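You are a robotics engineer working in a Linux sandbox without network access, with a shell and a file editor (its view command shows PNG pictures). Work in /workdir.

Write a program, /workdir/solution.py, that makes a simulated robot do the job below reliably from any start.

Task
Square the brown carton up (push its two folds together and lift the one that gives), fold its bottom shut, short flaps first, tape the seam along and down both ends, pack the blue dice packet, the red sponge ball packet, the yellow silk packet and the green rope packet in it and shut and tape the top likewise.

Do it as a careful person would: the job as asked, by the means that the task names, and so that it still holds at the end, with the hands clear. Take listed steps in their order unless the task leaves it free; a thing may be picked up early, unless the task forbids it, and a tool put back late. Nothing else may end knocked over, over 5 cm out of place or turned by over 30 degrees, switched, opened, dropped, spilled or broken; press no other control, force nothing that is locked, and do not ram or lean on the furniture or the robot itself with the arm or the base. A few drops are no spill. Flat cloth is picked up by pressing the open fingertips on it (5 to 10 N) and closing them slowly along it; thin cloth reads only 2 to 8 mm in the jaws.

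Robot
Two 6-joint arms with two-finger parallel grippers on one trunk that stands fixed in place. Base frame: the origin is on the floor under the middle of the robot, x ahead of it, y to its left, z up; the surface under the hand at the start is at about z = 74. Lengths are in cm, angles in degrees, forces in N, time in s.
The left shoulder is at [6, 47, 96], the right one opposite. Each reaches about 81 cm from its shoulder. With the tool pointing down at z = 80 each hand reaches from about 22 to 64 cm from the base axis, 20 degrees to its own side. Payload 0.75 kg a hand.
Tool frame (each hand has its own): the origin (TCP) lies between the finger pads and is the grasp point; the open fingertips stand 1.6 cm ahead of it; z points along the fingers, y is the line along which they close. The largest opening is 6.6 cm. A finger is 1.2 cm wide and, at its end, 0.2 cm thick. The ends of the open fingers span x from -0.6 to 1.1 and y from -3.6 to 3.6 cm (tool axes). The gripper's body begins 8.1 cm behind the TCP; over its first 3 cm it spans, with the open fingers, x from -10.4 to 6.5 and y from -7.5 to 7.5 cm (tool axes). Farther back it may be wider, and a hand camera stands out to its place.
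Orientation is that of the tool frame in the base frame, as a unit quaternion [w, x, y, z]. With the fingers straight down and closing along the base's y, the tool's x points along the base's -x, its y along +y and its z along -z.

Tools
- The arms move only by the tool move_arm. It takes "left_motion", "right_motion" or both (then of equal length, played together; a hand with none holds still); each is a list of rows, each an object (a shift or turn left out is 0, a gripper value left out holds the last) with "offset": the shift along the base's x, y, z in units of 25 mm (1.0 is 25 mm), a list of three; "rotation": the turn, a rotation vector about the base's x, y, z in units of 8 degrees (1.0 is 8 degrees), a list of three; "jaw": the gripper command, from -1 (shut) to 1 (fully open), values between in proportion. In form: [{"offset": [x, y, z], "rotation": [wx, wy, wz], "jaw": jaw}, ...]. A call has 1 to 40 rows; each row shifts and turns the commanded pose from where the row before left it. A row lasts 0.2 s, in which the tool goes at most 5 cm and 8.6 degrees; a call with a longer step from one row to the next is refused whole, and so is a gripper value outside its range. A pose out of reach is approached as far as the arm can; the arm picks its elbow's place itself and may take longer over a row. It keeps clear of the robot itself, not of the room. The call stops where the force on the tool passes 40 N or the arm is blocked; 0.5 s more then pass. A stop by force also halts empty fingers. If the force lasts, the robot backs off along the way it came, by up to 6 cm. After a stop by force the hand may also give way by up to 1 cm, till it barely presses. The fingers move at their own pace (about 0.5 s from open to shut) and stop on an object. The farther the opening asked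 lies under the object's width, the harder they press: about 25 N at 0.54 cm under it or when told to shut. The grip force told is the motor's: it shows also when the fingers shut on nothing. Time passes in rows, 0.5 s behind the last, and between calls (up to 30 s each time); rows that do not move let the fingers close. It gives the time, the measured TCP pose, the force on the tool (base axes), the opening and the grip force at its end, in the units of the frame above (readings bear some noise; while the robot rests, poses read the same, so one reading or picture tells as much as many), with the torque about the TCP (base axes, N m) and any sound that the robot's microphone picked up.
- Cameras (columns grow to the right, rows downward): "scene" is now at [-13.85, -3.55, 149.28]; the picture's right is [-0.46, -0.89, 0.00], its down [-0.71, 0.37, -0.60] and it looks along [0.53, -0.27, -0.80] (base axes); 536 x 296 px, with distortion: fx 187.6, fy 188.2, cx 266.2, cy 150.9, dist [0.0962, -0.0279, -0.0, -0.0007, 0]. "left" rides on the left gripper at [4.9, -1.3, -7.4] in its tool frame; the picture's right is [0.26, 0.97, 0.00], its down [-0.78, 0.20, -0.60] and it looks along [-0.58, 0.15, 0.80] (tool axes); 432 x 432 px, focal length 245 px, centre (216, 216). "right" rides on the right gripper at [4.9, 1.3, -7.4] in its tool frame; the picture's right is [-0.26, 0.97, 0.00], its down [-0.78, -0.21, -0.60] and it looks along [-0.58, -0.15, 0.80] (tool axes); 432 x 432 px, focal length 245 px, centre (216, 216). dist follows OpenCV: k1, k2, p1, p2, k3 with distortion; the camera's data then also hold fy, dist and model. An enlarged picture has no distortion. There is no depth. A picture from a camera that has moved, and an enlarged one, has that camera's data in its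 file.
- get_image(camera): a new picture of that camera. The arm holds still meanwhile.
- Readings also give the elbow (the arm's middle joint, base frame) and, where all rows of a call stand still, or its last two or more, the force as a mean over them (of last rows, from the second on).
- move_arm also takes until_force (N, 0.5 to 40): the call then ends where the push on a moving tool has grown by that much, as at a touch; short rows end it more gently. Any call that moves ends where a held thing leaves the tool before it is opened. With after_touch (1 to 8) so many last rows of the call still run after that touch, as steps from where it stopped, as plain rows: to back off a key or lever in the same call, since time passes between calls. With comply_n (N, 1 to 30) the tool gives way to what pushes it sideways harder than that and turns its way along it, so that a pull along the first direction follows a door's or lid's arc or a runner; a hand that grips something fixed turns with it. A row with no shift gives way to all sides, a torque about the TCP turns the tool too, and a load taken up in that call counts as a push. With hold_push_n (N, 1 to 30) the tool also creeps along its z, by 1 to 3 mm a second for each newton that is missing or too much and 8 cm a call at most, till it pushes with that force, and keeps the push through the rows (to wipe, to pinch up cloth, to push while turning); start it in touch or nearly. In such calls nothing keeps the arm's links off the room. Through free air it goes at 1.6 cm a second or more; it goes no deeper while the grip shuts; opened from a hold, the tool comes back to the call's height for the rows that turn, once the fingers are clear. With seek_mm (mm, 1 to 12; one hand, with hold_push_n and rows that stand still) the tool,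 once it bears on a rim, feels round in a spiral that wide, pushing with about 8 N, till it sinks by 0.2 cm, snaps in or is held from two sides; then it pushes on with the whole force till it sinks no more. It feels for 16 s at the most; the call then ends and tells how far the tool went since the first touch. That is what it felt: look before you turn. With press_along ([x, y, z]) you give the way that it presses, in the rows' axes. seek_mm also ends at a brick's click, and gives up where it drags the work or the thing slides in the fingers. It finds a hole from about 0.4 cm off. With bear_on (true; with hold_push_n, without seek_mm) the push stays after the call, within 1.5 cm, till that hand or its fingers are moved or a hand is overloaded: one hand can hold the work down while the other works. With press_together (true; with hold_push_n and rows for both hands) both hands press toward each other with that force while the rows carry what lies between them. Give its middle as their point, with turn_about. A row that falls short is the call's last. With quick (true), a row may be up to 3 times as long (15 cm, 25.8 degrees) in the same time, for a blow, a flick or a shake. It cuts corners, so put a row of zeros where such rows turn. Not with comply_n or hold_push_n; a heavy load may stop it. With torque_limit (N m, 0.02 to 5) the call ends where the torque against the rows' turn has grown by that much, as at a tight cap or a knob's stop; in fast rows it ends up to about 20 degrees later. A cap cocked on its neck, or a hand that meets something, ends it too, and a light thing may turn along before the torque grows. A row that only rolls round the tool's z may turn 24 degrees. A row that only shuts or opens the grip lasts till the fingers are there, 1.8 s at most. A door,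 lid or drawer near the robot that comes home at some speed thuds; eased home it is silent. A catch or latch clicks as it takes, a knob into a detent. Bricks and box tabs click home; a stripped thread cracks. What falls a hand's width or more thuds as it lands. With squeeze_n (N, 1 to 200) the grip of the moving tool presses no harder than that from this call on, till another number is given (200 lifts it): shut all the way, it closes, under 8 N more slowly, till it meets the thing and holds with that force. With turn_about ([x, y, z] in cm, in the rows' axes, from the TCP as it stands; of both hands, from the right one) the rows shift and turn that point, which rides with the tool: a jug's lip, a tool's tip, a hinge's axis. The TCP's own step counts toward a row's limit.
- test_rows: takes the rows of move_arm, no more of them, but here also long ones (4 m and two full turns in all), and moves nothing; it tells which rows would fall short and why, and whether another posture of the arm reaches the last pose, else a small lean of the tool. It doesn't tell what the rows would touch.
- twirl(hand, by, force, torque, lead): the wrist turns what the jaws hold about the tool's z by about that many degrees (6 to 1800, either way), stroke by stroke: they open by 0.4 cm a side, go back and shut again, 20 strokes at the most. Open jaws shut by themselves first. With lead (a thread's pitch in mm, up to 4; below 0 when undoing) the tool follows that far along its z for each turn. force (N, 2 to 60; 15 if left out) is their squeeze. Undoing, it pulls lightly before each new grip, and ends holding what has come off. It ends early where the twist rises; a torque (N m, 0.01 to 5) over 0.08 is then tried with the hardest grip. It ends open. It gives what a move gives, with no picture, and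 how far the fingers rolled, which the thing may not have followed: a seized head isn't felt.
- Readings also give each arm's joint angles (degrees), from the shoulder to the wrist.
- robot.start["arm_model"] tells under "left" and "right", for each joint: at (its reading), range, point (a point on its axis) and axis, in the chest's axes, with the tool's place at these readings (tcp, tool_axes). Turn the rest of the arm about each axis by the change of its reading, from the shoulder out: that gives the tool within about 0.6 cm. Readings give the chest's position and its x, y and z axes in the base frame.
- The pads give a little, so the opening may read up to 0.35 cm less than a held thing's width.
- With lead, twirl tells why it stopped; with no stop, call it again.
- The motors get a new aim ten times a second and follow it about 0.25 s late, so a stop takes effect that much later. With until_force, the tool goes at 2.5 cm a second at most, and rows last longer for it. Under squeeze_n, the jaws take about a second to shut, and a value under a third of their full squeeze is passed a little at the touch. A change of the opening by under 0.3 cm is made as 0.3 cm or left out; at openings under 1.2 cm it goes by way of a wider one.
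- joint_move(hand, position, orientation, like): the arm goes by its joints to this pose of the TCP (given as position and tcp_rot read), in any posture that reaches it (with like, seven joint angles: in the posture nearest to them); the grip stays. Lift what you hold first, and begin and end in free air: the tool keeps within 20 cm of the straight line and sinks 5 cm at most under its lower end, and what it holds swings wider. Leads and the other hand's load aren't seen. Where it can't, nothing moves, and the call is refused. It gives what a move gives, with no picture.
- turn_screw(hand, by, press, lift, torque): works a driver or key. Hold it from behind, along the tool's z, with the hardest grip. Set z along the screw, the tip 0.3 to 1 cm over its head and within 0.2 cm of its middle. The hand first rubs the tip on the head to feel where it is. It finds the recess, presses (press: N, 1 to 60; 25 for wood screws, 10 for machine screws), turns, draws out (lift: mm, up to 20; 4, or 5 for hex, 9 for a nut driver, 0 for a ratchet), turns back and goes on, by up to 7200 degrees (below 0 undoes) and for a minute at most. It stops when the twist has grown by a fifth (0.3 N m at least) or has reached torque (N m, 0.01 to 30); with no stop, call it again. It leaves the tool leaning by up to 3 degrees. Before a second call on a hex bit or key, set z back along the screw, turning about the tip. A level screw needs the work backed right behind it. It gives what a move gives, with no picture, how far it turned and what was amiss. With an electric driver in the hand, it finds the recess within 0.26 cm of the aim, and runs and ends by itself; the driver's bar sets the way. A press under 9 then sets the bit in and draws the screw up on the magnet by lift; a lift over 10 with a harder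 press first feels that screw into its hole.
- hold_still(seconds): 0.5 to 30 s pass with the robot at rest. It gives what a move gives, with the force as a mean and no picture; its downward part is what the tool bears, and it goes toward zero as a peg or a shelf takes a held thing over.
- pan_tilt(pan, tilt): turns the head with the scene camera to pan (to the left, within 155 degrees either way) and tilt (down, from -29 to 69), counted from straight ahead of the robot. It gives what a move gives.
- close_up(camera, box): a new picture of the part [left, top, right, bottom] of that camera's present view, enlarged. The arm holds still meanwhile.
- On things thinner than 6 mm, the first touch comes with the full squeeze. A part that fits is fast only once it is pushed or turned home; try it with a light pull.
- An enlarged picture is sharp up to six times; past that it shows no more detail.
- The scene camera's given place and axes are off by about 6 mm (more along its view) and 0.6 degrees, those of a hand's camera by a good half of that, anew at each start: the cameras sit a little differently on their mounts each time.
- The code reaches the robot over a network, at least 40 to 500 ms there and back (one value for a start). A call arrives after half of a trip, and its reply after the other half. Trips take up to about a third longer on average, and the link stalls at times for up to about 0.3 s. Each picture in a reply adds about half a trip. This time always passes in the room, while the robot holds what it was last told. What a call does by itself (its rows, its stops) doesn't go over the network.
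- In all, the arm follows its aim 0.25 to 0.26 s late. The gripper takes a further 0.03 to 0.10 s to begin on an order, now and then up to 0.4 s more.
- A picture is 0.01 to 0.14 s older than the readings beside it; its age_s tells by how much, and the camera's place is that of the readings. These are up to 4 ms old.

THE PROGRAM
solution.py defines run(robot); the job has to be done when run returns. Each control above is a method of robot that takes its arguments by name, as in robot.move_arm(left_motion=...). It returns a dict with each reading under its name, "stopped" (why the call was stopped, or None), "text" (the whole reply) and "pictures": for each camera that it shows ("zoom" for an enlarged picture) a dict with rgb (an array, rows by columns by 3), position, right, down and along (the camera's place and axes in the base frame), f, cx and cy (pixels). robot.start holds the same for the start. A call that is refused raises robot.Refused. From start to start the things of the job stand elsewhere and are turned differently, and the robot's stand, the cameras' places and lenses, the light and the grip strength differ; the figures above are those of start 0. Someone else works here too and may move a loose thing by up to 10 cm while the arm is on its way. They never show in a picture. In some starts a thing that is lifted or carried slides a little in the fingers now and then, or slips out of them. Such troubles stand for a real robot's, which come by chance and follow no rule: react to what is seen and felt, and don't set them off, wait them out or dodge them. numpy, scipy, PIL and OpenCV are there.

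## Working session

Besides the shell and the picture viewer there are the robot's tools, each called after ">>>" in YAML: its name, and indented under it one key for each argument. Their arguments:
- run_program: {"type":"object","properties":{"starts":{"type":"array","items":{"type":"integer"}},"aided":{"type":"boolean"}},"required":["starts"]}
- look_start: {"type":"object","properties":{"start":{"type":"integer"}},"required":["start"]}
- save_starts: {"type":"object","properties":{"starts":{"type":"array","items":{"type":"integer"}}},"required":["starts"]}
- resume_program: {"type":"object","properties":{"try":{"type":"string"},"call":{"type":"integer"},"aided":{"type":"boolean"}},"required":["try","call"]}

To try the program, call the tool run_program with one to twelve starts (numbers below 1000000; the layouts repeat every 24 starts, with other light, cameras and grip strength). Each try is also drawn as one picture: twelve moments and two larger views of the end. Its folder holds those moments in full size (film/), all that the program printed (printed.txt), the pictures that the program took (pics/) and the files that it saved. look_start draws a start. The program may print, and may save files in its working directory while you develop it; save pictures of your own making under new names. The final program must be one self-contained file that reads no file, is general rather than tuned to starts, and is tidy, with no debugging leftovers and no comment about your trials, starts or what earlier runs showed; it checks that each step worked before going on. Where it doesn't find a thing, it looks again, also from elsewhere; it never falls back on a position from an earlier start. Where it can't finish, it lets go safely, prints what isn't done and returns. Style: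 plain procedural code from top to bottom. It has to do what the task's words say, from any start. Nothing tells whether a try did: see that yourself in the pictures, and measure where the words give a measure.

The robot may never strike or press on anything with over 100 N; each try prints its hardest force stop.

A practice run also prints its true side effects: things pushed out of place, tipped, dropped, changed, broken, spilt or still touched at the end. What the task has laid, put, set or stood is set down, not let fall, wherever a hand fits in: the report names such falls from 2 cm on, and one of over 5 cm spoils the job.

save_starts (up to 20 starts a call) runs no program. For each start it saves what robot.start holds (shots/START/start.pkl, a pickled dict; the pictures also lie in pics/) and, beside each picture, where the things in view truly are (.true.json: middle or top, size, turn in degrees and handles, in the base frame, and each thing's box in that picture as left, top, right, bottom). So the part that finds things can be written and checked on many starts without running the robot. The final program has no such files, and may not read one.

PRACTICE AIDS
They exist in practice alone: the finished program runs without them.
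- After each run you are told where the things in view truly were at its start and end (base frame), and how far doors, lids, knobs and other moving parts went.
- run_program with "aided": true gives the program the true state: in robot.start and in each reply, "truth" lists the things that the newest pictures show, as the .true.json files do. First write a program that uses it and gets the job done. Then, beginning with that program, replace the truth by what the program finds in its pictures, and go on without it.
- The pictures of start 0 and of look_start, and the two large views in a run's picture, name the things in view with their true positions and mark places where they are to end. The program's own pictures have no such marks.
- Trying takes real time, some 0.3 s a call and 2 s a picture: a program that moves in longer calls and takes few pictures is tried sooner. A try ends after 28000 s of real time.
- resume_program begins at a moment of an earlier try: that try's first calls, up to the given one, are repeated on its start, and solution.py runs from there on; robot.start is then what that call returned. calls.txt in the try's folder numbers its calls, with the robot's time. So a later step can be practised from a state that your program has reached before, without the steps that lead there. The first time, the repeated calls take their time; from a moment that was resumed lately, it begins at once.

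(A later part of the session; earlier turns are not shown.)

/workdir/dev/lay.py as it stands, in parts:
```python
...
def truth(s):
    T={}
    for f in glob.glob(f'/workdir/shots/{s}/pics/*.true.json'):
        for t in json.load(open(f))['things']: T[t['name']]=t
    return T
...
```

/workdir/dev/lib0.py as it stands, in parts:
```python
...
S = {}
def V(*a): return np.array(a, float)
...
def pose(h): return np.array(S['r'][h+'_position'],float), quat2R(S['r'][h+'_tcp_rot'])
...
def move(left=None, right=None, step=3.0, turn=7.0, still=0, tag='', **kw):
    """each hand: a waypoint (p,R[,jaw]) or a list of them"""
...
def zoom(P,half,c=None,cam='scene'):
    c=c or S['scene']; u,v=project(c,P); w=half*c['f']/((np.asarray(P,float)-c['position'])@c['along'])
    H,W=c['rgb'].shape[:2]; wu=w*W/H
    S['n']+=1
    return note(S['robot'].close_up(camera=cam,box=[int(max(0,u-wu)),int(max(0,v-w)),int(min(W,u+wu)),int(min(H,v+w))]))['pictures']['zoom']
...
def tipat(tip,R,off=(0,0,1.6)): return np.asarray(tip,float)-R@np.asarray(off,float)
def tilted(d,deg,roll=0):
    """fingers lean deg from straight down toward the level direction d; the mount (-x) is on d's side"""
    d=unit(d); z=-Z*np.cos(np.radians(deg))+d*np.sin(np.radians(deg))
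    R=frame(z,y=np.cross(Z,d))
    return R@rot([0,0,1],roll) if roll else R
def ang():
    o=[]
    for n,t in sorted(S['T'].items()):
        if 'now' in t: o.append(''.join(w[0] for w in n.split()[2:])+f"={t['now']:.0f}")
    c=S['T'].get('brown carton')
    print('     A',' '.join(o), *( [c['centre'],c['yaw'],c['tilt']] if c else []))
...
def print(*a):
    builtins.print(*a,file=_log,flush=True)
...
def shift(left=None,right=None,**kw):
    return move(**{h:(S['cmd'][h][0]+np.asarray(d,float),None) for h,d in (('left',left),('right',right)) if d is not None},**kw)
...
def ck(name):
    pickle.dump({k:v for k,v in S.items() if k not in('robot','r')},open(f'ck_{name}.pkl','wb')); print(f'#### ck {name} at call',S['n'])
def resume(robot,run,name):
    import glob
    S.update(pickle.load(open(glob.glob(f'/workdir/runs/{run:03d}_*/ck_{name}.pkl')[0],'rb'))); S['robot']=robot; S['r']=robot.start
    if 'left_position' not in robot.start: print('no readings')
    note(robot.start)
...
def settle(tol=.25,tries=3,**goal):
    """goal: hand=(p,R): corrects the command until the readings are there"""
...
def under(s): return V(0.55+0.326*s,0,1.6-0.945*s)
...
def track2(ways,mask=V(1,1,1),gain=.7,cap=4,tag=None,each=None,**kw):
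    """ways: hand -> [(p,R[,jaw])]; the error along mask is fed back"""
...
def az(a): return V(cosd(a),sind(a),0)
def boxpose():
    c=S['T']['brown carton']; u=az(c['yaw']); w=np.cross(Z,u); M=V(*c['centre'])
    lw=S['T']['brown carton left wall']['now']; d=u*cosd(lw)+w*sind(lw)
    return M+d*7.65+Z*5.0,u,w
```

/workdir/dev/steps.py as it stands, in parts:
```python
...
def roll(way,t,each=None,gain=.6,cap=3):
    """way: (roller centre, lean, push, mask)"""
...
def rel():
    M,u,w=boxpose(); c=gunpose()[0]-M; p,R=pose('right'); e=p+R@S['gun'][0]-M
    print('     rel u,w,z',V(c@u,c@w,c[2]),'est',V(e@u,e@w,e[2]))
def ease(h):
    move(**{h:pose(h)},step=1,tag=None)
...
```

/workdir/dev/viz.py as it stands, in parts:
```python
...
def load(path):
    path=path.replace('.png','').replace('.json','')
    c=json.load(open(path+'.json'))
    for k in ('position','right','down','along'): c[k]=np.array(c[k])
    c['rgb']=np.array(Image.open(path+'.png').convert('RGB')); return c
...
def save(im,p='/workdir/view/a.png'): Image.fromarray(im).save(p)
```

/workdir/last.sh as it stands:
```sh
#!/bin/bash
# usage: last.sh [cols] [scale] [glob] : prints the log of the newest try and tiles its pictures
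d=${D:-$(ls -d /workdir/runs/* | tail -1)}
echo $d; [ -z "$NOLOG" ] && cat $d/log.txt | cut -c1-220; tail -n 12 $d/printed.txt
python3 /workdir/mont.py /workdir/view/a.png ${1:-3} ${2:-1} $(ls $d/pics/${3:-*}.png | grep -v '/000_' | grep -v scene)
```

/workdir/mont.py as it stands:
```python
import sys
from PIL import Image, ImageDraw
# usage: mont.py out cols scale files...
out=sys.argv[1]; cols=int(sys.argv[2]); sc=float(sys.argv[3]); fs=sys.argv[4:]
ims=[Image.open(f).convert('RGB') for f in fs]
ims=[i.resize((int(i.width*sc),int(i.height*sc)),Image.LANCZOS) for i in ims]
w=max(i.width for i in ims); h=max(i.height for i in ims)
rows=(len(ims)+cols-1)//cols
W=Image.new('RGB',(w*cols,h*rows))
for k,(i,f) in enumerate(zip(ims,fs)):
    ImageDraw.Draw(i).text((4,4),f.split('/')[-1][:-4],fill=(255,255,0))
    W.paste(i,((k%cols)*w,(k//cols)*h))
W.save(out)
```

```bash
cd /workdir; cat > dev/e24.py <<'EOF'
def run(robot):
    resume(robot,47,'top')
    M,u,w=boxpose(); M=S['M']; t=-u; F=M+u*11; N=M-u*11
    def lk(k=0): zoom(M,17); ang(); rel()
    A=V(1,1,1); H=V(1,1,0)
    ease('left'); shift(left=Z*4,step=.7,tag=None); lk()
    R=tilted(az(-75),50)
    def hold(z): return (tipat(M+w*5.5+Z*(.2+z),R,under(0)),R,-1)
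    move(left=hold(4),step=1.5,tag=None); settle(left=hold(2)[:2])
    track2({'left':[hold(z) for z in (1,.3)]},cap=5,gain=.6,tag='h',step=.6)
    shift(left=-Z*1.5,step=.4,still=2); lk()
    xs=np.arange(7,21.1,1.75)
    roll([(F+Z*1.6+t*x,np.interp(x,(5.5,20),(15,55)),-Z*1.2,H) for x in xs],t,lambda k: lk() if k%3==2 else None)
    ck('near')
    roll([(N+t*x+Z*z,th,u*p-Z*q,A) for x,z,th,p,q in ((0,1.5,56,0,1.2),(.7,1.3,57,.7,1.0),(1.2,.7,58,1.3,.6),(1.4,0,60,1.8,0),(1.4,-1,60,2,0))],t,lk)
    roll([(N+t*1.4+Z*z,60,u*2,A) for z in (-2,-3,-4,-5)],t); lk()
    ck('down')
EOF
cat dev/lib0.py dev/steps.py dev/e24.py > solution.py
```

```text
(no output)
```

>>> resume_program:
  try: "047_start21"
  call: 219
  aided: true

```text
start 21: the program ran to its end; ended at 298 s after 37 calls; force stops 0; side effects: post carton back bottom is still touched; post gun is still touched; picture: runs/048_start21/film.png
truly, at the start (base frame, cm): brown carton middle [37.4, -4.2, 74.2], turned -88.0 degrees; blue dice packet middle [34.2, 18.6, 76.0], turned -86.0 degrees; brown carton inside top [33.0, -4.3, 81.8], turned -88.0 degrees; red sponge ball packet middle [40.6, 24.2, 76.5], turned -91.0 degrees; yellow silk packet middle [47.3, 19.4, 75.8], turned -87.0 degrees; green rope packet middle [53.5, 23.5, 76.3], turned -92.0 degrees; brown carton left bottom flap middle [28.8, -1.0, 74.8], turned to 0.0 degrees (shut 90.0, open 0.0); brown carton front bottom flap middle [28.5, -4.5, 74.2], turned to 0.0 degrees (shut 90.0, open 0.0); stock tray middle [43.7, 21.3, 74.6], turned -89.0 degrees; brown carton left wall middle [37.3, -0.7, 74.8], turned to 2.0 degrees (shut 90.0, open 0.0); brown carton back bottom flap middle [29.1, -19.5, 75.1],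 turned to 0.0 degrees (shut 90.0, open 0.0); brown carton back wall middle [38.0, -19.2, 75.1], turned to 178.0 degrees (shut 90.0, open 0.0); brown carton left top flap middle [45.8, -0.4, 74.8], turned to 0.0 degrees (shut 90.0, open 0.0); brown carton front top flap middle [46.3, -3.9, 74.2], turned to 0.0 degrees (shut 90.0, open 0.0); brown carton back top flap middle [46.8, -18.8, 75.1], turned to 0.0 degrees (shut 90.0, open 0.0); red tape gun middle [44.3, -37.6, 76.9], turned 12.0 degrees
truly, at the end (base frame, cm): brown carton middle [38.2, -21.1, 86.6], turned -12.0 degrees; blue dice packet middle [34.2, 18.6, 76.0], turned -86.0 degrees; brown carton inside top [39.8, -13.6, 91.1], turned -12.0 degrees; red sponge ball packet middle [40.6, 24.2, 76.5], turned -91.0 degrees; yellow silk packet middle [47.3, 19.4, 75.8], turned -87.0 degrees; green rope packet middle [53.5, 23.5, 76.3], turned -92.0 degrees; brown carton back bottom flap middle [40.2, -9.8, 91.7], turned to 90.4 degrees (shut 90.0, open 0.0); brown carton back wall middle [41.1, -6.0, 86.6], turned to 88.6 degrees (shut 90.0, open 0.0); red tape gun middle [20.5, -8.1, 100.2], turned -15.0 degrees; brown carton left bottom flap middle [32.4, -11.9, 91.2], turned to 91.6 degrees (shut 90.0, open 0.0); brown carton right bottom flap middle [46.8, -15.3, 91.3], turned to 90.8 degrees (shut 90.0, open 0.0); brown carton front bottom flap middle [39.0, -17.4, 91.7], turned to 90.1 degrees (shut 90.0, open 0.0); brown carton right wall middle [50.6, -15.9, 86.6], turned to 91.4 degrees (shut 90.0, open 0.0); brown carton left wall middle [28.7, -11.2, 86.6], turned to 91.4 degrees (shut 90.0, open 0.0); brown carton back top flap middle [41.1, -5.9, 77.8], turned to -2.9 degrees (shut 90.0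, open 0.0); brown carton left top flap middle [28.7, -11.2, 78.1], turned to -0.0 degrees (shut 90.0, open 0.0)
truly, parts that move: brown carton left bottom flap turns from 90 (shut) to 0 (open) degrees: 0 at the start, 0 to 91.7 on the way, 91.6 at the end; brown carton front bottom flap turns from 90 (shut) to 0 (open) degrees: 0 at the start, 0 to 90.3 on the way, 90.1 at the end; brown carton left wall turns from 90 (shut) to 0 (open) degrees: 2 at the start, 2 to 91.4 on the way, 91.4 at the end; brown carton back bottom flap turns from 90 (shut) to 0 (open) degrees: 0 at the start, 0 to 90.4 on the way, 90.4 at the end; brown carton back wall turns from 90 (shut) to 0 (open) degrees: 178 at the start, 88.6 to 178 on the way, 88.6 at the end; brown carton left top flap turns from 90 (shut) to 0 (open) degrees: 0 at the start, 0 to 0 on the way, -0 at the end; brown carton front top flap turns from 90 (shut) to 0 (open) degrees: 0 at the start, 0 to 0.8 on the way, 0.8 at the end; brown carton back top flap turns from 90 (shut) to 0 (open) degrees: 0 at the start, -2.9 to 1.1 on the way, -2.9 at the end
```

```bash
cd /workdir; ./last.sh 3 1
```

```text
/workdir/runs/048_start21
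     A bbf=90 btf=11 bw=89 fbf=90 ftf=1 lbf=92 ltf=-0 lw=91 rbf=90 rtf=0 rw=91 [38.3, -20.6, 86.6] -12.0 90
     rel u,w,z [ 5.5 -0.1  1.5] est [5.7 0.1 1.6]
     >>[226] heard: rip
[226] h 0 l err[ 0.1 -0.6 -0.2] b[0. 0. 0.] F[-10.3  10.4   2.5]  
[227] h 1 l err[ 0.2 -0.6  0.5] b[-0.1  0.3  0.1] F[ 4.6 -7.   7.4]  
[228]  t=269.2 | l p[41.7 -7.3 94. ] e[ 0.7 -1.1  1.8] a2.7 F[ 2.2 -3.1 13.2] g0.0
     A bbf=90 btf=1 bw=89 fbf=90 ftf=1 lbf=92 ltf=-0 lw=91 rbf=90 rtf=0 rw=91 [38.3, -20.6, 86.6] -12.0 90
     rel u,w,z [ 5.5 -0.3  1.5] est [5.7 0.1 1.5]
[230] th19 err[ 0.1 -0.1 -0. ] rot[-0.2  0.5  0.2] b[-0.8 -0.3  1.7] F[10.5  7.6  5.7] g2.17 d48  
     >>[231] heard: rip
[231] th24 err[ 0.1 -0.1 -0. ] rot[-0.6  0.3  0.6] b[-0.8 -0.3  1.7] F[8.9 6.8 5.6] g2.17 d45  
     >>[232] heard: rip
[232] th29 err[-0.1  0.1  0. ] rot[-0.7  0.4  0.3] b[-0.9 -0.2  1.7] F[6.8 9.  4.5] g2.17 d43  
     A bbf=90 btf=1 bw=89 fbf=90 ftf=1 lbf=92 ltf=-0 lw=91 rbf=90 rtf=0 rw=91 [38.3, -20.6, 86.6] -12.0 90
     rel u,w,z [0.4 0.1 1.5] est [0.7 0.3 1.6]
     >>[234] heard: rip
[234] th34 err[-0.1  0.1  0.1] rot[-0.6  0.3  0.2] b[-0.8 -0.3  1.7] F[5.2 8.2 3. ] g2.17 d41  
[235] th38 err[-0.3  0.2  0.1] rot[-0.7  0.2  0.5] b[-0.7 -0.3  1.7] F[ 4.9 10.3  0.3] g2.17 d40  
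[236] th43 err[-0.1 -0.1  0.3] rot[-0.2  0.3  0.3] b[-0.6 -0.4  1.7] F[3.1 8.2 0.4] g2.17 d38  
     A bbf=90 btf=1 bw=89 fbf=90 ftf=1 lbf=92 ltf=-0 lw=91 rbf=90 rtf=0 rw=91 [38.3, -20.6, 86.6] -12.0 90
     rel u,w,z [-5.   0.3  1.5] est [-4.5  0.3  1.9]
[238] th48 err[-0.1 -0.2  0.6] rot[0.6 1.  0.1] b[-0.5 -0.4  1.7] F[ 1.6 -0.7  1.8] g2.17 d37  
[239] th53 err[ 0.  -0.   0.6] rot[0.3 0.8 0.7] b[-0.5 -0.3  1.7] F[ 1.9 -0.5  1.4] g2.17 d36  
[240] th55 err[ 0.  -0.2  0.5] rot[-0.4  0.3  0.7] b[-0.5 -0.3  1.7] F[ 3.1 -5.1 -1.7] g2.17 d36  
     A bbf=90 btf=1 bw=89 fbf=90 ftf=1 lbf=92 ltf=-0 lw=91 rbf=90 rtf=0 rw=91 [38.3, -20.6, 86.6] -12.0 90
     rel u,w,z [-10.    0.    1.4] est [-9.5  0.3  2. ]
#### ck near at call 241
     >>[242] heard: snap
[242] th56 err[ 0.1 -0.2  0.4] rot[-1.1 -0.2  0.9] b[-0.5 -0.1  1.7] F[ 2.3 -6.6 -1.5] g2.17 d37  
     A bbf=90 btf=1 bw=89 fbf=90 ftf=1 lbf=92 ltf=-0 lw=91 rbf=90 rtf=0 rw=91 [38.3, -20.6, 86.6] -12.0 90
     rel u,w,z [-10.7   0.1   1.5] est [-10.3   0.3   2.1]
     >>[244] heard: rip
[244] th57 err[0.6 0.  0.4] rot[-1.1 -1.   1.6] b[-0.6 -0.   0.7] F[ 1.3 -0.6  5. ] g2.17 d36  
     A bbf=90 btf=1 bw=89 fbf=90 ftf=1 lbf=92 ltf=-0 lw=91 rbf=90 rtf=0 rw=91 [38.3, -20.6, 86.6] -12.0 90
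     rel u,w,z [-10.6   0.4   1.5] est [-10.4   0.8   2.1]
[246] th58 err[ 1.1 -0.1  0.2] rot[-2.  -2.2  2.6] b[-0.5 -0.1 -0.2] F[-0.4  1.9  6.9] g2.2 d36  
     A bbf=90 btf=1 bw=89 fbf=90 ftf=1 lbf=92 ltf=-0 lw=91 rbf=90 rtf=0 rw=91 [38.3, -20.6, 86.6] -12.0 90
     rel u,w,z [-10.1   0.6   1.4] est [-10.1   0.9   1.6]
[248] th60 err[ 1.6 -0.2  0.3] rot[-2.1 -2.8  2.8] b[-0.4 -0.2 -0.6] F[0.3 1.1 6.6] g2.2 d35  
     A bbf=90 btf=1 bw=89 fbf=90 ftf=1 lbf=92 ltf=-0 lw=91 rbf=90 rtf=0 rw=91 [38.3, -20.6, 86.6] -12.0 90
     rel u,w,z [-9.3  0.7  1.5] est [-9.6  1.1  1.2]
     >>[250] heard: rip
[250] th60 err[ 1.7 -0.4  0.3] rot[-2.9 -3.5  3. ] b[-0.3 -0.4 -0.8] F[-3.2  1.3  8.5] g2.32 d34  
     A bbf=90 btf=1 bw=89 fbf=90 ftf=1 lbf=92 ltf=-0 lw=91 rbf=91 rtf=0 rw=91 [38.3, -20.6, 86.6] -12.0 90
     rel u,w,z [-8.5  0.7  1.5] est [-9.3  0.8  0.4]
[252] th60 err[ 1.9 -0.2  0.3] rot[-4.  -4.9  3.9] b[-0.2 -0.4 -1. ] F[-2.   2.2 10.7] g2.35 d34  
     >>[253] heard: rip
[253] th60 err[ 2.1 -0.5  0.2] rot[-5.1 -5.8  4.4] b[-0.2 -0.5 -1.2] F[-1.9  1.8 10.5] g2.41 d33  
[254] th60 err[ 1.9 -0.3  0.2] rot[-5.7 -6.4  4.9] b[-0.3 -0.5 -1.3] F[-2.2  3.5 11. ] g2.52 d33  
[255] th60 err[ 1.8 -0.2  0.1] rot[-6.5 -7.1  5.6] b[-0.2 -0.5 -1.5] F[-1.4  3.5 11.1] g2.67 d33  
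     A bbf=90 btf=-3 bw=89 fbf=90 ftf=1 lbf=92 ltf=-0 lw=91 rbf=91 rtf=0 rw=91 [38.2, -21.1, 86.6] -12.0 90
     rel u,w,z [-6.8  0.9  1.3] est [-8.4  1.8 -2.4]
#### ck down at call 256
```

View /workdir/view/a.png

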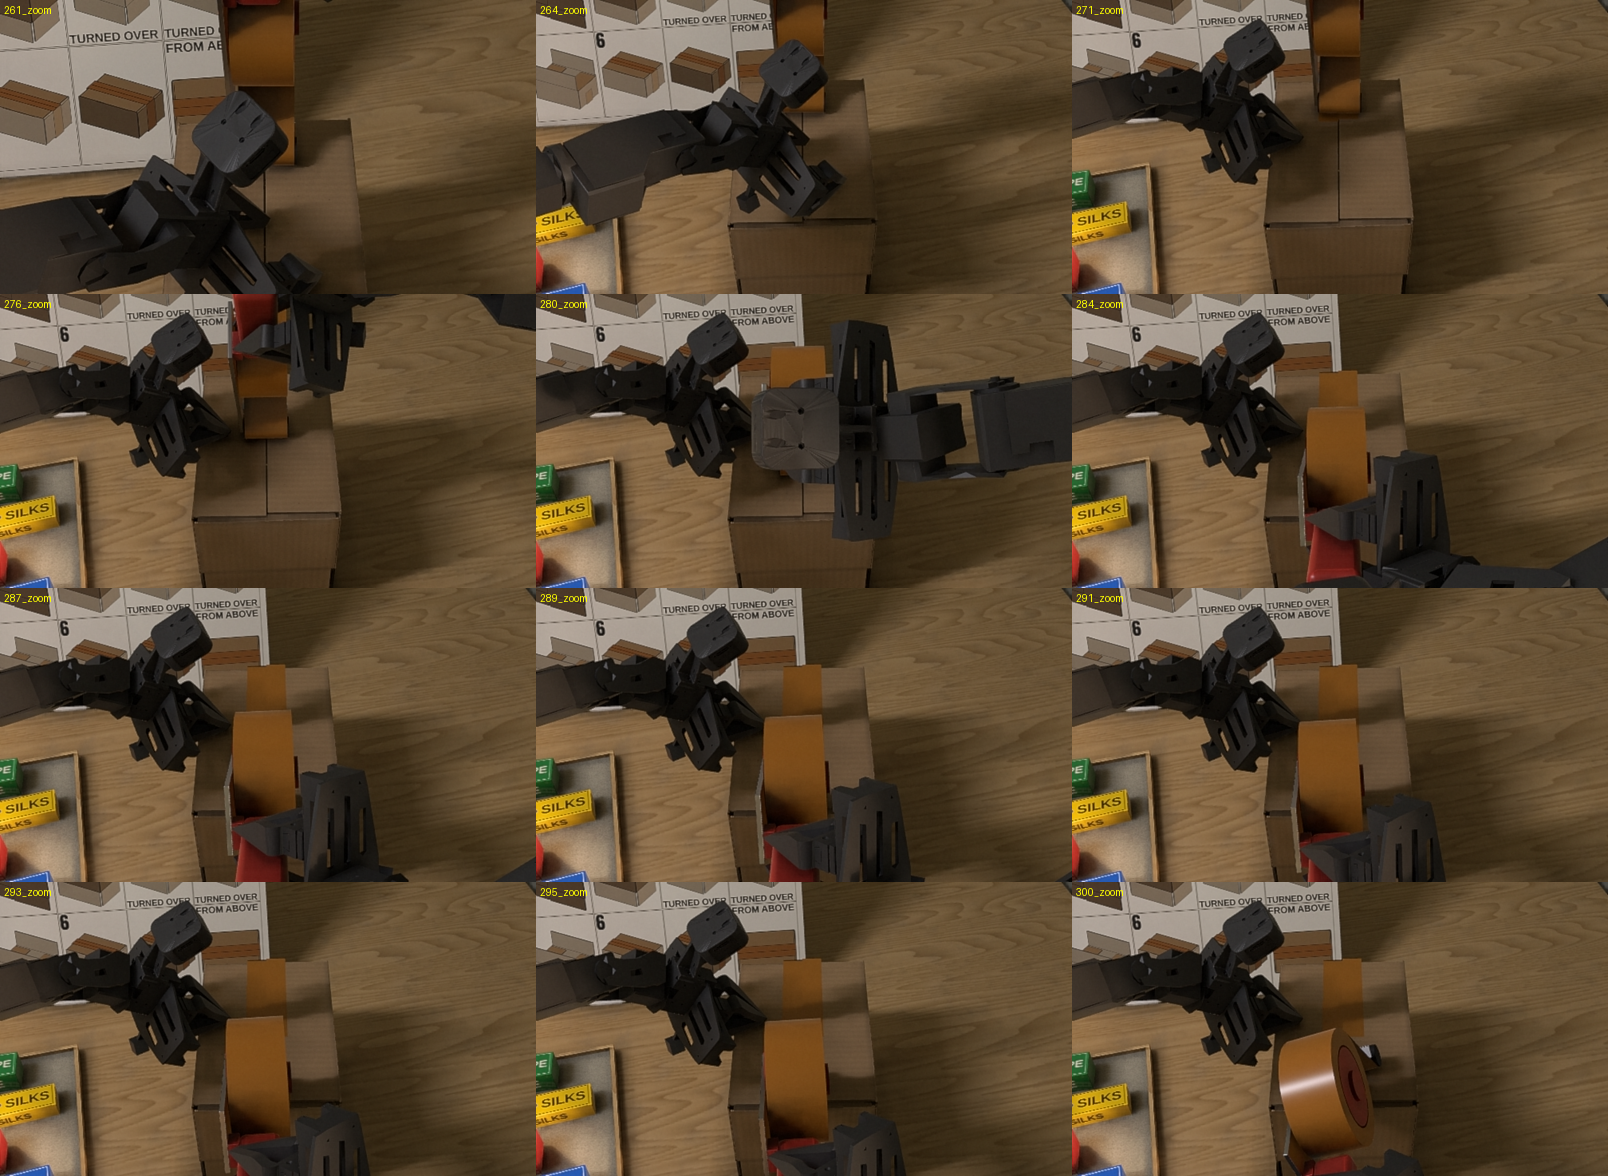

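```bash
cd /workdir; ls view; ls runs/003_start1/pics | head -40; ls runs/046_start21/pics; cat mont.py; python3 - <<'EOF'
import json
for t in json.load(open('/workdir/shots/21/pics/000_scene.true.json'))['things']:
    print(t)
EOF
```

```text
a.png
m0.png
m1.png
000_left.json
000_left.png
000_right.json
000_right.png
000_scene.json
000_scene.png
003_scene.json
003_scene.png
004_zoom.json
004_zoom.png
005_zoom.json
005_zoom.png
006_zoom.json
006_zoom.png
007_zoom.json
007_zoom.png
008_zoom.json
008_zoom.png
009_zoom.json
009_zoom.png
010_zoom.json
010_zoom.png
157_zoom.json
157_zoom.png
159_scene.json
159_scene.png
180_zoom.json
180_zoom.png
186_zoom.json
186_zoom.png
195_zoom.json
195_zoom.png
199_zoom.json
199_zoom.png
202_scene.json
202_scene.png
208_zoom.json
208_zoom.png
210_zoom.json
210_zoom.png
213_zoom.json
213_zoom.png
217_scene.json
217_scene.png
219_zoom.json
219_zoom.png
221_scene.json
221_scene.png
import sys
from PIL import Image, ImageDraw
# usage: mont.py out cols scale files...
out=sys.argv[1]; cols=int(sys.argv[2]); sc=float(sys.argv[3]); fs=sys.argv[4:]
ims=[Image.open(f).convert('RGB') for f in fs]
ims=[i.resize((int(i.width*sc),int(i.height*sc)),Image.LANCZOS) for i in ims]
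w=max(i.width for i in ims); h=max(i.height for i in ims)
rows=(len(ims)+cols-1)//cols
W=Image.new('RGB',(w*cols,h*rows))
for k,(i,f) in enumerate(zip(ims,fs)):
    ImageDraw.Draw(i).text((4,4),f.split('/')[-1][:-4],fill=(255,255,0))
    W.paste(i,((k%cols)*w,(k//cols)*h))
W.save(out)
{'name': 'brown carton', 'centre': [37.4, -4.2, 74.2], 'size': [22.0, 10.1, 0.4], 'yaw': -88.0, 'tilt': 0, 'foot_top_z': [74.0, 74.3]}
{'name': 'blue dice packet', 'centre': [34.2, 18.6, 76.0], 'size': [8.5, 4.2, 2.8], 'yaw': -86.0, 'tilt': 0, 'foot_top_z': [74.6, 77.4], 'box': [168, 135, 196, 153]}
{'name': 'brown carton inside', 'top': [33.0, -4.3, 81.8], 'size': [20.8, 13.8], 'yaw': -88.0}
{'name': 'red sponge ball packet', 'centre': [40.6, 24.2, 76.5], 'size': [7.8, 4.6, 3.8], 'yaw': -91.0, 'tilt': 0, 'foot_top_z': [74.6, 78.4], 'box': [151, 122, 178, 140]}
{'name': 'yellow silk packet', 'centre': [47.3, 19.4, 75.8], 'size': [11.0, 3.6, 2.4], 'yaw': -87.0, 'tilt': 0, 'foot_top_z': [74.6, 77.0], 'box': [163, 107, 195, 123]}
{'name': 'green rope packet', 'centre': [53.5, 23.5, 76.3], 'size': [9.5, 4.0, 3.4], 'yaw': -92.0, 'tilt': 0, 'foot_top_z': [74.6, 78.0], 'box': [152, 96, 181, 112]}
{'name': 'brown carton left bottom flap', 'centre': [28.8, -1.0, 74.8], 'handles': [[25.9, -3.5, 74.9]], 'moves': 'turns', 'axis': [0.04, -1.0, 0.03], 'pivot': [32.6, -0.8, 74.8], 'now': 0.0, 'shut_open': [90.0, 0.0], 'box': [219, 137, 261, 164]}
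{'name': 'brown carton front bottom flap', 'centre': [28.5, -4.5, 74.2], 'handles': [[25.4, -1.0, 74.2]], 'moves': 'turns', 'axis': [-0.04, 1.0, 0.0], 'pivot': [32.4, -4.4, 74.2], 'now': 0.0, 'shut_open': [90.0, 0.0], 'box': [222, 138, 280, 165]}
{'name': 'stock tray', 'centre': [43.7, 21.3, 74.6], 'size': [21.0, 27.0, 1.3], 'yaw': -89.0, 'tilt': 0, 'foot_top_z': [74.0, 75.3], 'box': [143, 94, 207, 164]}
{'name': 'brown carton left wall', 'centre': [37.3, -0.7, 74.8], 'moves': 'turns', 'axis': [-1.0, -0.04, 0.0], 'pivot': [37.6, -8.2, 74.9], 'now': 2.0, 'shut_open': [90.0, 0.0], 'box': [214, 117, 257, 145]}
{'name': 'brown carton back bottom flap', 'centre': [29.1, -19.5, 75.1], 'handles': [[26.2, -23.2, 75.1]], 'moves': 'turns', 'axis': [0.04, -1.0, 0.0], 'pivot': [32.9, -19.3, 75.1], 'now': 0.0, 'shut_open': [90.0, 0.0], 'box': [259, 126, 321, 155]}
{'name': 'brown carton back wall', 'centre': [38.0, -19.2, 75.1], 'moves': 'turns', 'axis': [-1.0, -0.04, 0.0], 'pivot': [38.3, -30.2, 74.9], 'now': 178.0, 'shut_open': [90.0, 0.0], 'box': [252, 105, 315, 137]}
{'name': 'brown carton left top flap', 'centre': [45.8, -0.4, 74.8], 'handles': [[48.7, -0.3, 74.8]], 'moves': 'turns', 'axis': [-0.04, 1.0, -0.03], 'pivot': [42.0, -0.5, 74.8], 'now': 0.0, 'shut_open': [90.0, 0.0], 'box': [213, 102, 252, 125]}
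{'name': 'brown carton front top flap', 'centre': [46.3, -3.9, 74.2], 'handles': [[49.3, -3.8, 74.2]], 'moves': 'turns', 'axis': [0.04, -1.0, 0.0], 'pivot': [42.5, -4.0, 74.2], 'now': 0.0, 'shut_open': [90.0, 0.0], 'box': [248, 102, 253, 116]}
{'name': 'brown carton back top flap', 'centre': [46.8, -18.8, 75.1], 'handles': [[49.8, -18.7, 75.1]], 'moves': 'turns', 'axis': [-0.04, 1.0, 0.0], 'pivot': [43.0, -19.0, 75.1], 'now': 0.0, 'shut_open': [90.0, 0.0], 'box': [249, 92, 306, 116]}
{'name': 'red tape gun', 'centre': [44.3, -37.6, 76.9], 'size': [30.7, 12.5, 5.8], 'yaw': 12.0, 'tilt': 0, 'foot_top_z': [74.0, 79.8], 'handles': [[35.5, -41.2, 76.9]], 'box': [304, 63, 354, 129]}
```

```bash
cd /workdir; cat > dev/ortho.py <<'EOF'
import json,sys,numpy as np,cv2
from PIL import Image
def load(f):
    c=json.load(open(f+'.json')); c={k:(np.array(v,float) if isinstance(v,list) else v) for k,v in c.items()}
    c['rgb']=np.array(Image.open(f+'.png').convert('RGB')); return c
def project(c,P):
    d=np.asarray(P,float)-c['position']; z=d@c['along']
    x=(d@c['right'])/z; y=(d@c['down'])/z
    if 'dist' in c:
        k1,k2,p1,p2,k3=c['dist']; r2=x*x+y*y; g=1+k1*r2+k2*r2*r2+k3*r2**3
        x,y=x*g+2*p1*x*y+p2*(r2+2*x*x), y*g+p1*(r2+2*y*y)+2*p2*x*y
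    return np.stack([c['cx']+c['f']*x, c['cy']+c.get('fy',c['f'])*y],-1)
def ortho(c,O,ex,ey,xs,ys):
    X,Y=np.meshgrid(xs,ys); P=O+X[...,None]*ex+Y[...,None]*ey
    uv=project(c,P).astype(np.float32)
    return cv2.remap(c['rgb'],uv[...,0],uv[...,1],cv2.INTER_CUBIC)
EOF
cat runs/046_start21/pics/210_zoom.json; python3 mont.py view/a.png 3 1 runs/046_start21/pics/{208,210,213,219}_zoom.png runs/003_start1/pics/00{7,8}_zoom.png
```

```text
{"position": [-13.51, -4.72, 150.59], "right": [-0.5478, -0.8366, -0.0001], "down": [-0.5844, 0.3827, -0.7156], "along": [0.5987, -0.392, -0.6985], "f": 870.5, "cx": 259.6, "cy": 109.7, "age_s": 0.095}
```

View /workdir/view/a.png

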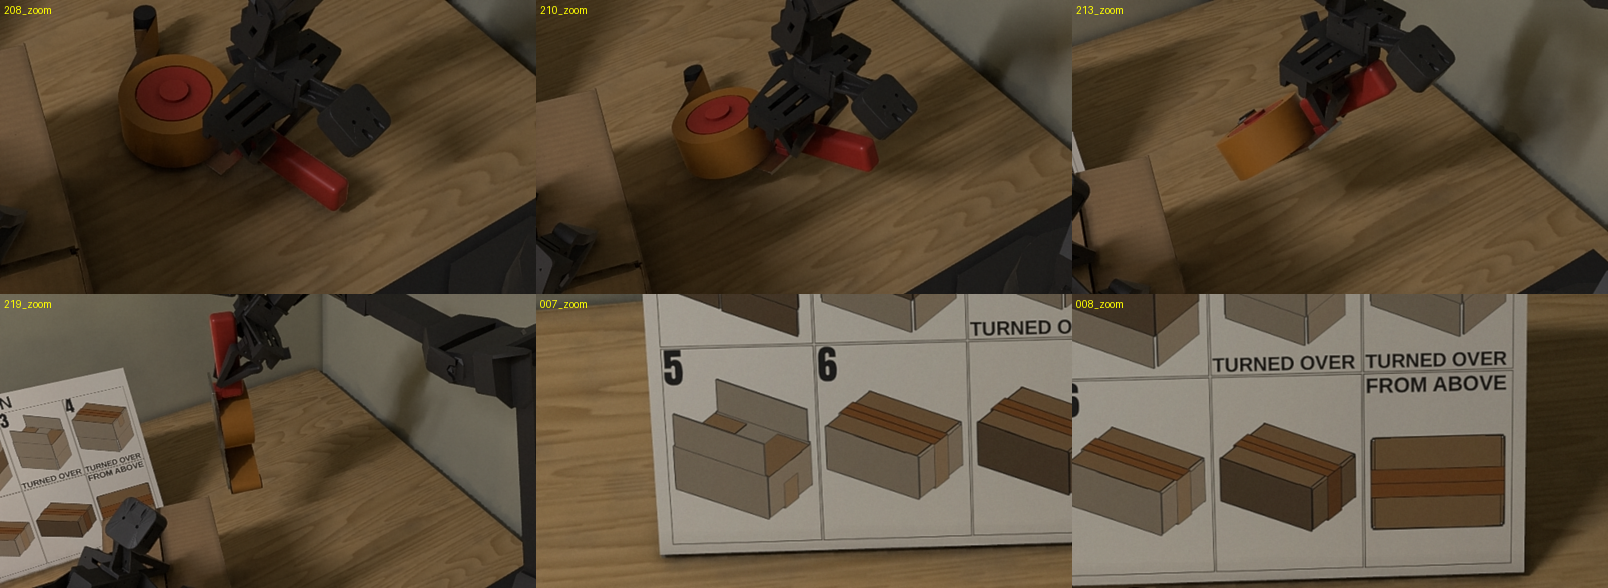

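```bash
cd /workdir; python3 - <<'EOF'
import sys,glob,json; sys.path.insert(0,'dev')
from ortho import *
from lay import truth
ims=[]
for f,s in [('runs/003_start1/pics/009_zoom',1),('runs/003_start1/pics/010_zoom',1),('shots/21/pics/000_right',21),('runs/046_start21/pics/208_zoom',21)]:
    c=load(f); g=truth(s)['red tape gun']; a=np.radians(g['yaw']); ex=np.array([np.cos(a),np.sin(a),0]); ey=np.array([-ex[1],ex[0],0])
    im=ortho(c,np.array(g['centre'][:2]+[79.3]),ex,ey,np.arange(-17,19,.05),np.arange(9,-9,-.05)).copy()
    for x in range(-15,19,5): cv2.line(im,(int((x+17)*20),0),(int((x+17)*20),360),(255,255,255),1)
    for y in (-5,0,5): cv2.line(im,(0,int((9-y)*20)),(720,int((9-y)*20)),(255,255,255),1)
    ims.append(np.clip(im*1.5,0,255).astype(np.uint8))
Image.fromarray(np.vstack([np.hstack(ims[:2]),np.hstack(ims[2:])])).save('view/a.png')
EOF
```

```text
(no output)
```

View /workdir/view/a.png

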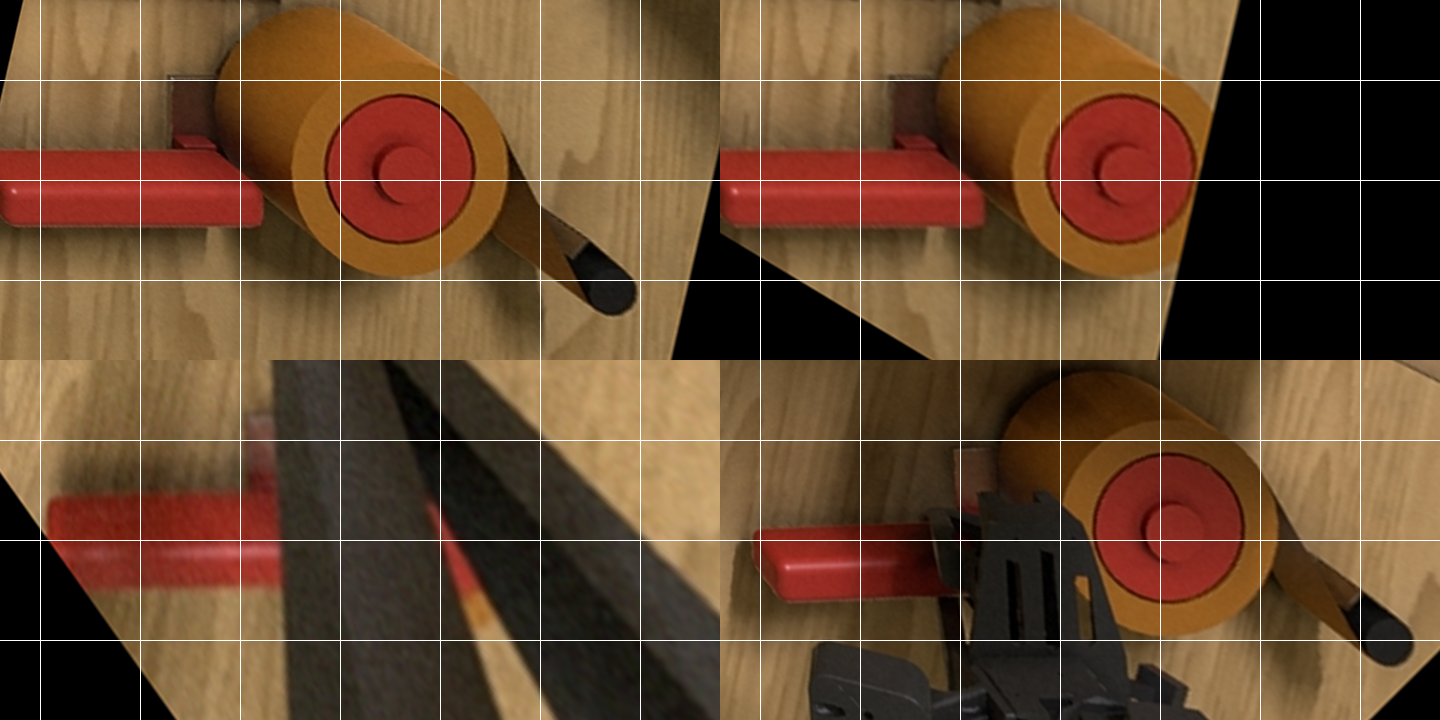

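```bash
cd /workdir; cat > dev/e24.py <<'EOF'
def run(robot):
    resume(robot,47,'top')
    M=S['M']; _,u,w=boxpose(); t=-u; F=M+u*11; N=M-u*11.3
    def lk(k=0): zoom(M-u*4,17); ang(); rel()
    A=V(1,1,1); H=V(1,1,0)
    ease('left'); shift(left=Z*4,step=.7,tag=None)
    R=tilted(az(-75),50)
    def hold(z): return (tipat(M+w*5.5+Z*(.2+z),R,under(0)),R,-1)
    move(left=hold(4),step=1.5,tag=None); settle(left=hold(2)[:2])
    track2({'left':[hold(z) for z in (1,.3)]},cap=5,gain=.6,step=.6)
    shift(left=-Z*1.5,step=.4,still=2); lk(); ck('aside')
    for k in range(4):
        r=shift(right=t*4,step=.7,hold_push_n=4,press_along=[0,0,-1]); lk()
    print(r['text'])
    S['bias']=S['cmd']['right'][0]-pose('right')[0]; S['bias'][2]=.6
    ck('near')
    roll([(N+t*x+Z*z,th,u*p-Z*q,m) for x,z,th,p,q,m in ((0,1.5,22,0,1.2,H),(.7,1.2,30,0,1.2,H),(1.4,.7,38,0,1.0,H),(1.8,0,46,0,.5,A),(1.4,-.4,52,.8,0,A),(1.4,-.6,56,1.6,0,A),(1.4,-1.3,58,1.8,0,A))],t,lambda k: lk() if k%2 else None)
    roll([(N+t*1.4+Z*z,58,u*1.8,A) for z in (-2,-3,-4,-5,-6)],t); lk()
    ck('down')
    shift(right=t*3,step=.7); lk(); shift(right=-w*8+Z*6,step=.7); lk(); shift(right=-w*8+Z*8,step=1); lk()
EOF
cat dev/lib0.py dev/steps.py dev/e24.py > solution.py
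```

```text
(no output)
```

>>> resume_program:
  try: "047_start21"
  call: 219
  aided: true

```text
start 21: the program ran to its end; ended at 303 s after 39 calls; force stops 0; side effects: post carton back bottom is still touched; post gun is still touched; picture: runs/049_start21/film.png
truly, at the start (base frame, cm): brown carton middle [37.4, -4.2, 74.2], turned -88.0 degrees; blue dice packet middle [34.2, 18.6, 76.0], turned -86.0 degrees; brown carton inside top [33.0, -4.3, 81.8], turned -88.0 degrees; red sponge ball packet middle [40.6, 24.2, 76.5], turned -91.0 degrees; yellow silk packet middle [47.3, 19.4, 75.8], turned -87.0 degrees; green rope packet middle [53.5, 23.5, 76.3], turned -92.0 degrees; brown carton left bottom flap middle [28.8, -1.0, 74.8], turned to 0.0 degrees (shut 90.0, open 0.0); brown carton front bottom flap middle [28.5, -4.5, 74.2], turned to 0.0 degrees (shut 90.0, open 0.0); stock tray middle [43.7, 21.3, 74.6], turned -89.0 degrees; brown carton left wall middle [37.3, -0.7, 74.8], turned to 2.0 degrees (shut 90.0, open 0.0); brown carton back bottom flap middle [29.1, -19.5, 75.1], turned to 0.0 degrees (shut 90.0, open 0.0); brown carton back wall middle [38.0, -19.2, 75.1], turned to 178.0 degrees (shut 90.0, open 0.0); brown carton left top flap middle [45.8, -0.4, 74.8], turned to 0.0 degrees (shut 90.0, open 0.0); brown carton front top flap middle [46.3, -3.9, 74.2], turned to 0.0 degrees (shut 90.0, open 0.0); brown carton back top flap middle [46.8, -18.8, 75.1], turned to 0.0 degrees (shut 90.0, open 0.0); red tape gun middle [44.3, -37.6, 76.9], turned 12.0 degrees
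truly, at the end (base frame, cm): brown carton middle [38.3, -20.6, 86.6], turned -12.0 degrees; blue dice packet middle [34.2, 18.6, 76.0], turned -86.0 degrees; brown carton inside top [39.9, -13.1, 91.1], turned -12.0 degrees; red sponge ball packet middle [40.6, 24.2, 76.5], turned -91.0 degrees; yellow silk packet middle [47.3, 19.4, 75.8], turned -87.0 degrees; green rope packet middle [53.5, 23.5, 76.3], turned -92.0 degrees; brown carton back bottom flap middle [40.4, -9.2, 91.7], turned to 90.4 degrees (shut 90.0, open 0.0); brown carton back wall middle [41.2, -5.5, 86.6], turned to 88.6 degrees (shut 90.0, open 0.0); red tape gun middle [15.0, -23.9, 110.0], turned -15.0 degrees; brown carton front bottom flap middle [39.1, -16.9, 91.7], turned to 90.2 degrees (shut 90.0, open 0.0); brown carton left bottom flap middle [32.6, -11.4, 91.2], turned to 91.6 degrees (shut 90.0, open 0.0); brown carton right bottom flap middle [46.9, -14.7, 91.3], turned to 90.7 degrees (shut 90.0, open 0.0); brown carton right wall middle [50.7, -15.4, 86.6], turned to 91.4 degrees (shut 90.0, open 0.0); brown carton left wall middle [28.8, -10.7, 86.6], turned to 91.4 degrees (shut 90.0, open 0.0); brown carton back top flap middle [41.2, -5.6, 77.8], turned to 1.1 degrees (shut 90.0, open 0.0); brown carton left top flap middle [28.8, -10.7, 78.1], turned to -0.0 degrees (shut 90.0, open 0.0)
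truly, parts that move: brown carton left bottom flap turns from 90 (shut) to 0 (open) degrees: 0 at the start, 0 to 91.7 on the way, 91.6 at the end; brown carton front bottom flap turns from 90 (shut) to 0 (open) degrees: 0 at the start, 0 to 90.3 on the way, 90.2 at the end; brown carton left wall turns from 90 (shut) to 0 (open) degrees: 2 at the start, 2 to 91.4 on the way, 91.4 at the end; brown carton back bottom flap turns from 90 (shut) to 0 (open) degrees: 0 at the start, 0 to 90.4 on the way, 90.4 at the end; brown carton back wall turns from 90 (shut) to 0 (open) degrees: 178 at the start, 88.6 to 178 on the way, 88.6 at the end; brown carton left top flap turns from 90 (shut) to 0 (open) degrees: 0 at the start, 0 to 0 on the way, -0 at the end; brown carton front top flap turns from 90 (shut) to 0 (open) degrees: 0 at the start, 0 to 0.8 on the way, 0.8 at the end; brown carton back top flap turns from 90 (shut) to 0 (open) degrees: 0 at the start, 0 to 1.1 on the way, 1.1 at the end
```

```bash
cd /workdir; ./last.sh 3 1
```

```text
/workdir/runs/049_start21
     >>[225] heard: rip
[227]  t=269.0 | l p[41.7 -7.3 94. ] e[ 0.6 -1.1  1.8] a2.9 F[ 2.8 -3.9 13.2] g0.0
     A bbf=90 btf=1 bw=89 fbf=90 ftf=1 lbf=92 ltf=-0 lw=91 rbf=90 rtf=0 rw=91 [38.3, -20.6, 86.6] -12.0 90
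     rel u,w,z [ 5.5 -0.3  1.5] est [5.7 0.1 1.5]
#### ck aside at call 228
[229]  t=270.9 | r p[ 39.8 -11.6 113.2] e[ 0.8  0.3 -0.5] a0.9 F[9.3 6.1 8.8] g2.17
     >>[229] heard: rip
     A bbf=90 btf=1 bw=89 fbf=90 ftf=1 lbf=92 ltf=-0 lw=91 rbf=90 rtf=0 rw=91 [38.3, -20.6, 86.6] -12.0 90
     rel u,w,z [ 2.  -0.   1.5] est [2.1 0.2 1.6]
[231]  t=272.8 | r p[ 35.8 -10.7 113.2] e[ 0.7  0.3 -0.5] a0.9 F[8.5 6.3 7.6] g2.17
     >>[231] heard: rip, rip
     A bbf=90 btf=1 bw=89 fbf=90 ftf=1 lbf=92 ltf=-0 lw=91 rbf=90 rtf=0 rw=91 [38.3, -20.6, 86.6] -12.0 90
     rel u,w,z [-2.1  0.   1.5] est [-2.   0.2  1.6]
[233]  t=274.6 | r p[ 32.   -9.9 113.2] e[ 0.7  0.3 -0.5] a0.9 F[7.1 8.  7.9] g2.17
     >>[233] heard: rip
     A bbf=90 btf=1 bw=89 fbf=90 ftf=1 lbf=92 ltf=-0 lw=91 rbf=90 rtf=0 rw=91 [38.3, -20.6, 86.6] -12.0 90
     rel u,w,z [-6.1  0.1  1.5] est [-5.9  0.3  1.6]
[235]  t=276.5 | r p[ 28.1  -9.  113.2] e[ 0.7  0.4 -0.5] a1.2 F[5.5 7.1 8.1] g2.17
     >>[235] heard: rip
     A bbf=90 btf=1 bw=89 fbf=90 ftf=1 lbf=92 ltf=-0 lw=91 rbf=90 rtf=0 rw=91 [38.3, -20.6, 86.6] -12.0 90
     rel u,w,z [-10.1   0.1   1.5] est [-9.8  0.3  1.6]
time_s: 276.5
left_position: [41.74, -7.28, 93.99]
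left_tcp_rot: [0.348, 0.557, 0.704, -0.271]
left_wrist_force: [1.2, -2.3, 13.1]
left_torque: [0.1, 0.03, -0.17]
left_finger_gap: 0.0
left_finger_force: 23.9
left_joint angles: [50.6, 35.7, 0.0, 75.2, 47.1, 27.8, -60.4]
left_elbow: [20.2, 29.71, 116.88]
right_position: [28.05, -9.02, 113.25]
right_tcp_rot: [0.356, -0.614, 0.696, 0.11]
right_wrist_force: [5.5, 7.1, 8.1]
right_torque: [-0.23, 0.07, 0.06]
right_finger_gap: 2.17
right_finger_force: 31.3
right_joint angles: [60.5, -11.0, 0.0, 98.9, -1.9, 48.4, -21.6]
right_elbow: [6.1, -46.9, 126.59]
right joints allow a turn about the tool's z of: [190.0, -150.0]
chest position: [-0.01, -0.01, 96.02]
chest axes: [[1.0, 0.0, 0.0002], [0.0, 1.0, -0.0001], [-0.0002, 0.0001, 1.0]]
head pan, tilt: [-13.3, 45.0]
heard: rip
stops so far: 5, the hardest at 40 N
#### ck near at call 236
[237] th22 err[-0.2 -0.1 -0.1] rot[ 0.4 -2.6  1.6] b[-0.7 -0.4  0.6] F[1.3 4.  9.9] g2.17 d41  
[238] th30 err[-0.   0.  -0.1] rot[-0.2 -3.2  2.8] b[-0.6 -0.3  0.6] F[ 0.8  1.7 10.9] g2.17 d40  
     A bbf=90 btf=1 bw=89 fbf=90 ftf=1 lbf=92 ltf=-0 lw=91 rbf=90 rtf=0 rw=91 [38.3, -20.6, 86.6] -12.0 90
     rel u,w,z [-10.7   0.4   1.5] est [-10.6   1.    1.5]
[240] th38 err[ 0.   0.1 -0.1] rot[-1.2 -3.6  3.1] b[-0.6 -0.3  0.6] F[1.9 0.3 8.8] g2.2 d38  
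[241] th46 err[-0.4 -0.  -0.6] rot[0.8 0.9 0. ] b[-0.6 -0.4  0.6] F[ 1.7 -0.3 -0.2] g2.17 d37  
     A bbf=90 btf=1 bw=89 fbf=90 ftf=1 lbf=92 ltf=-0 lw=91 rbf=91 rtf=0 rw=91 [38.3, -20.6, 86.6] -12.0 90
     rel u,w,z [-13.9  -0.   -1.4] est [-13.4   0.5  -0.8]
[243] th52 err[ 0.6 -0.1 -0.2] rot[0.9 1.7 0. ] b[-0.4 -0.4  0.7] F[1.7 0.2 0.1] g2.17 d36  
[244] th56 err[ 1.  -0.3 -0.1] rot[1.3 2.4 0.3] b[-0.3 -0.4  0.8] F[-0.6  1.5  0.2] g2.17 d35  
     A bbf=90 btf=1 bw=89 fbf=90 ftf=1 lbf=92 ltf=-0 lw=91 rbf=91 rtf=0 rw=91 [38.3, -20.6, 86.6] -12.0 90
     rel u,w,z [-12.7   0.1  -2.4] est [-11.9   0.7  -1.3]
[246] th58 err[ 1.4 -0.4 -0.1] rot[1.9 2.7 0.6] b[ 0.1 -0.4  0.8] F[-1.8  2.2  1.5] g2.2 d35  
     >>[247] heard: rip
[247] th58 err[ 1.3 -0.5  0.1] rot[1.7 2.5 0.6] b[ 0.3 -0.4  0.9] F[-5.3  1.4  1.2] g2.2 d34  
[248] th58 err[ 1.4 -0.3  0.1] rot[1.8 2.4 0.8] b[ 0.6 -0.4  0.8] F[-6.3  1.   1.8] g2.2 d34  
[249] th58 err[ 1.5 -0.3  0. ] rot[2.1 2.5 0.9] b[ 0.8 -0.4  0.8] F[-7.3  0.7  1.2] g2.2 d33  
[250] th58 err[ 1.8 -0.4  0.1] rot[2.1 2.5 0.9] b[ 1.  -0.5  0.8] F[-6.2  1.2  2.7] g2.23 d33  
[251] th58 err[ 1.8 -0.4  0. ] rot[2.3 2.6 0.8] b[ 1.  -0.5  0.7] F[-5.3  0.8  1.6] g2.23 d33  
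     A bbf=90 btf=1 bw=89 fbf=90 ftf=1 lbf=92 ltf=-0 lw=91 rbf=91 rtf=0 rw=91 [38.3, -20.6, 86.6] -12.0 90
     rel u,w,z [-12.7  -0.2  -8.6] est [-11.1   1.   -6.8]
#### ck down at call 252
[253]  t=296.0 | r p[13.3 -6.3 98.5] e[ 0.4 -0.3 -1. ] a1.1 F[ 4.2 -7.8 -3.2] g2.23
     A bbf=90 btf=1 bw=89 fbf=90 ftf=1 lbf=92 ltf=-0 lw=91 rbf=91 rtf=0 rw=91 [38.3, -20.6, 86.6] -12.0 90
     rel u,w,z [-13.7  -1.3  -8.4] est [-12.2   0.   -6.6]
[255]  t=299.7 | r p[ 11.4 -13.4 104.4] e[ 0.2  0.4 -1.1] a0.8 F[-2.4 10.4 -6.2] g2.23
     >>[255] heard: snap
     A bbf=90 btf=1 bw=89 fbf=90 ftf=1 lbf=92 ltf=-0 lw=91 rbf=91 rtf=0 rw=91 [38.3, -20.6, 86.6] -12.0 90
     rel u,w,z [-14.1  -8.4  -2.5] est [-12.5  -7.4  -0.6]
[257]  t=302.7 | r p[  9.8 -21.3 112.5] e[ 0.2  0.3 -1.1] a0.4 F[ 1.   2.3 -9.7] g2.23
     A bbf=90 btf=1 bw=89 fbf=90 ftf=1 lbf=92 ltf=-0 lw=91 rbf=91 rtf=0 rw=91 [38.3, -20.6, 86.6] -12.0 90
     rel u,w,z [-13.9 -16.4   5.8] est [-12.4 -15.4   7.6]
```

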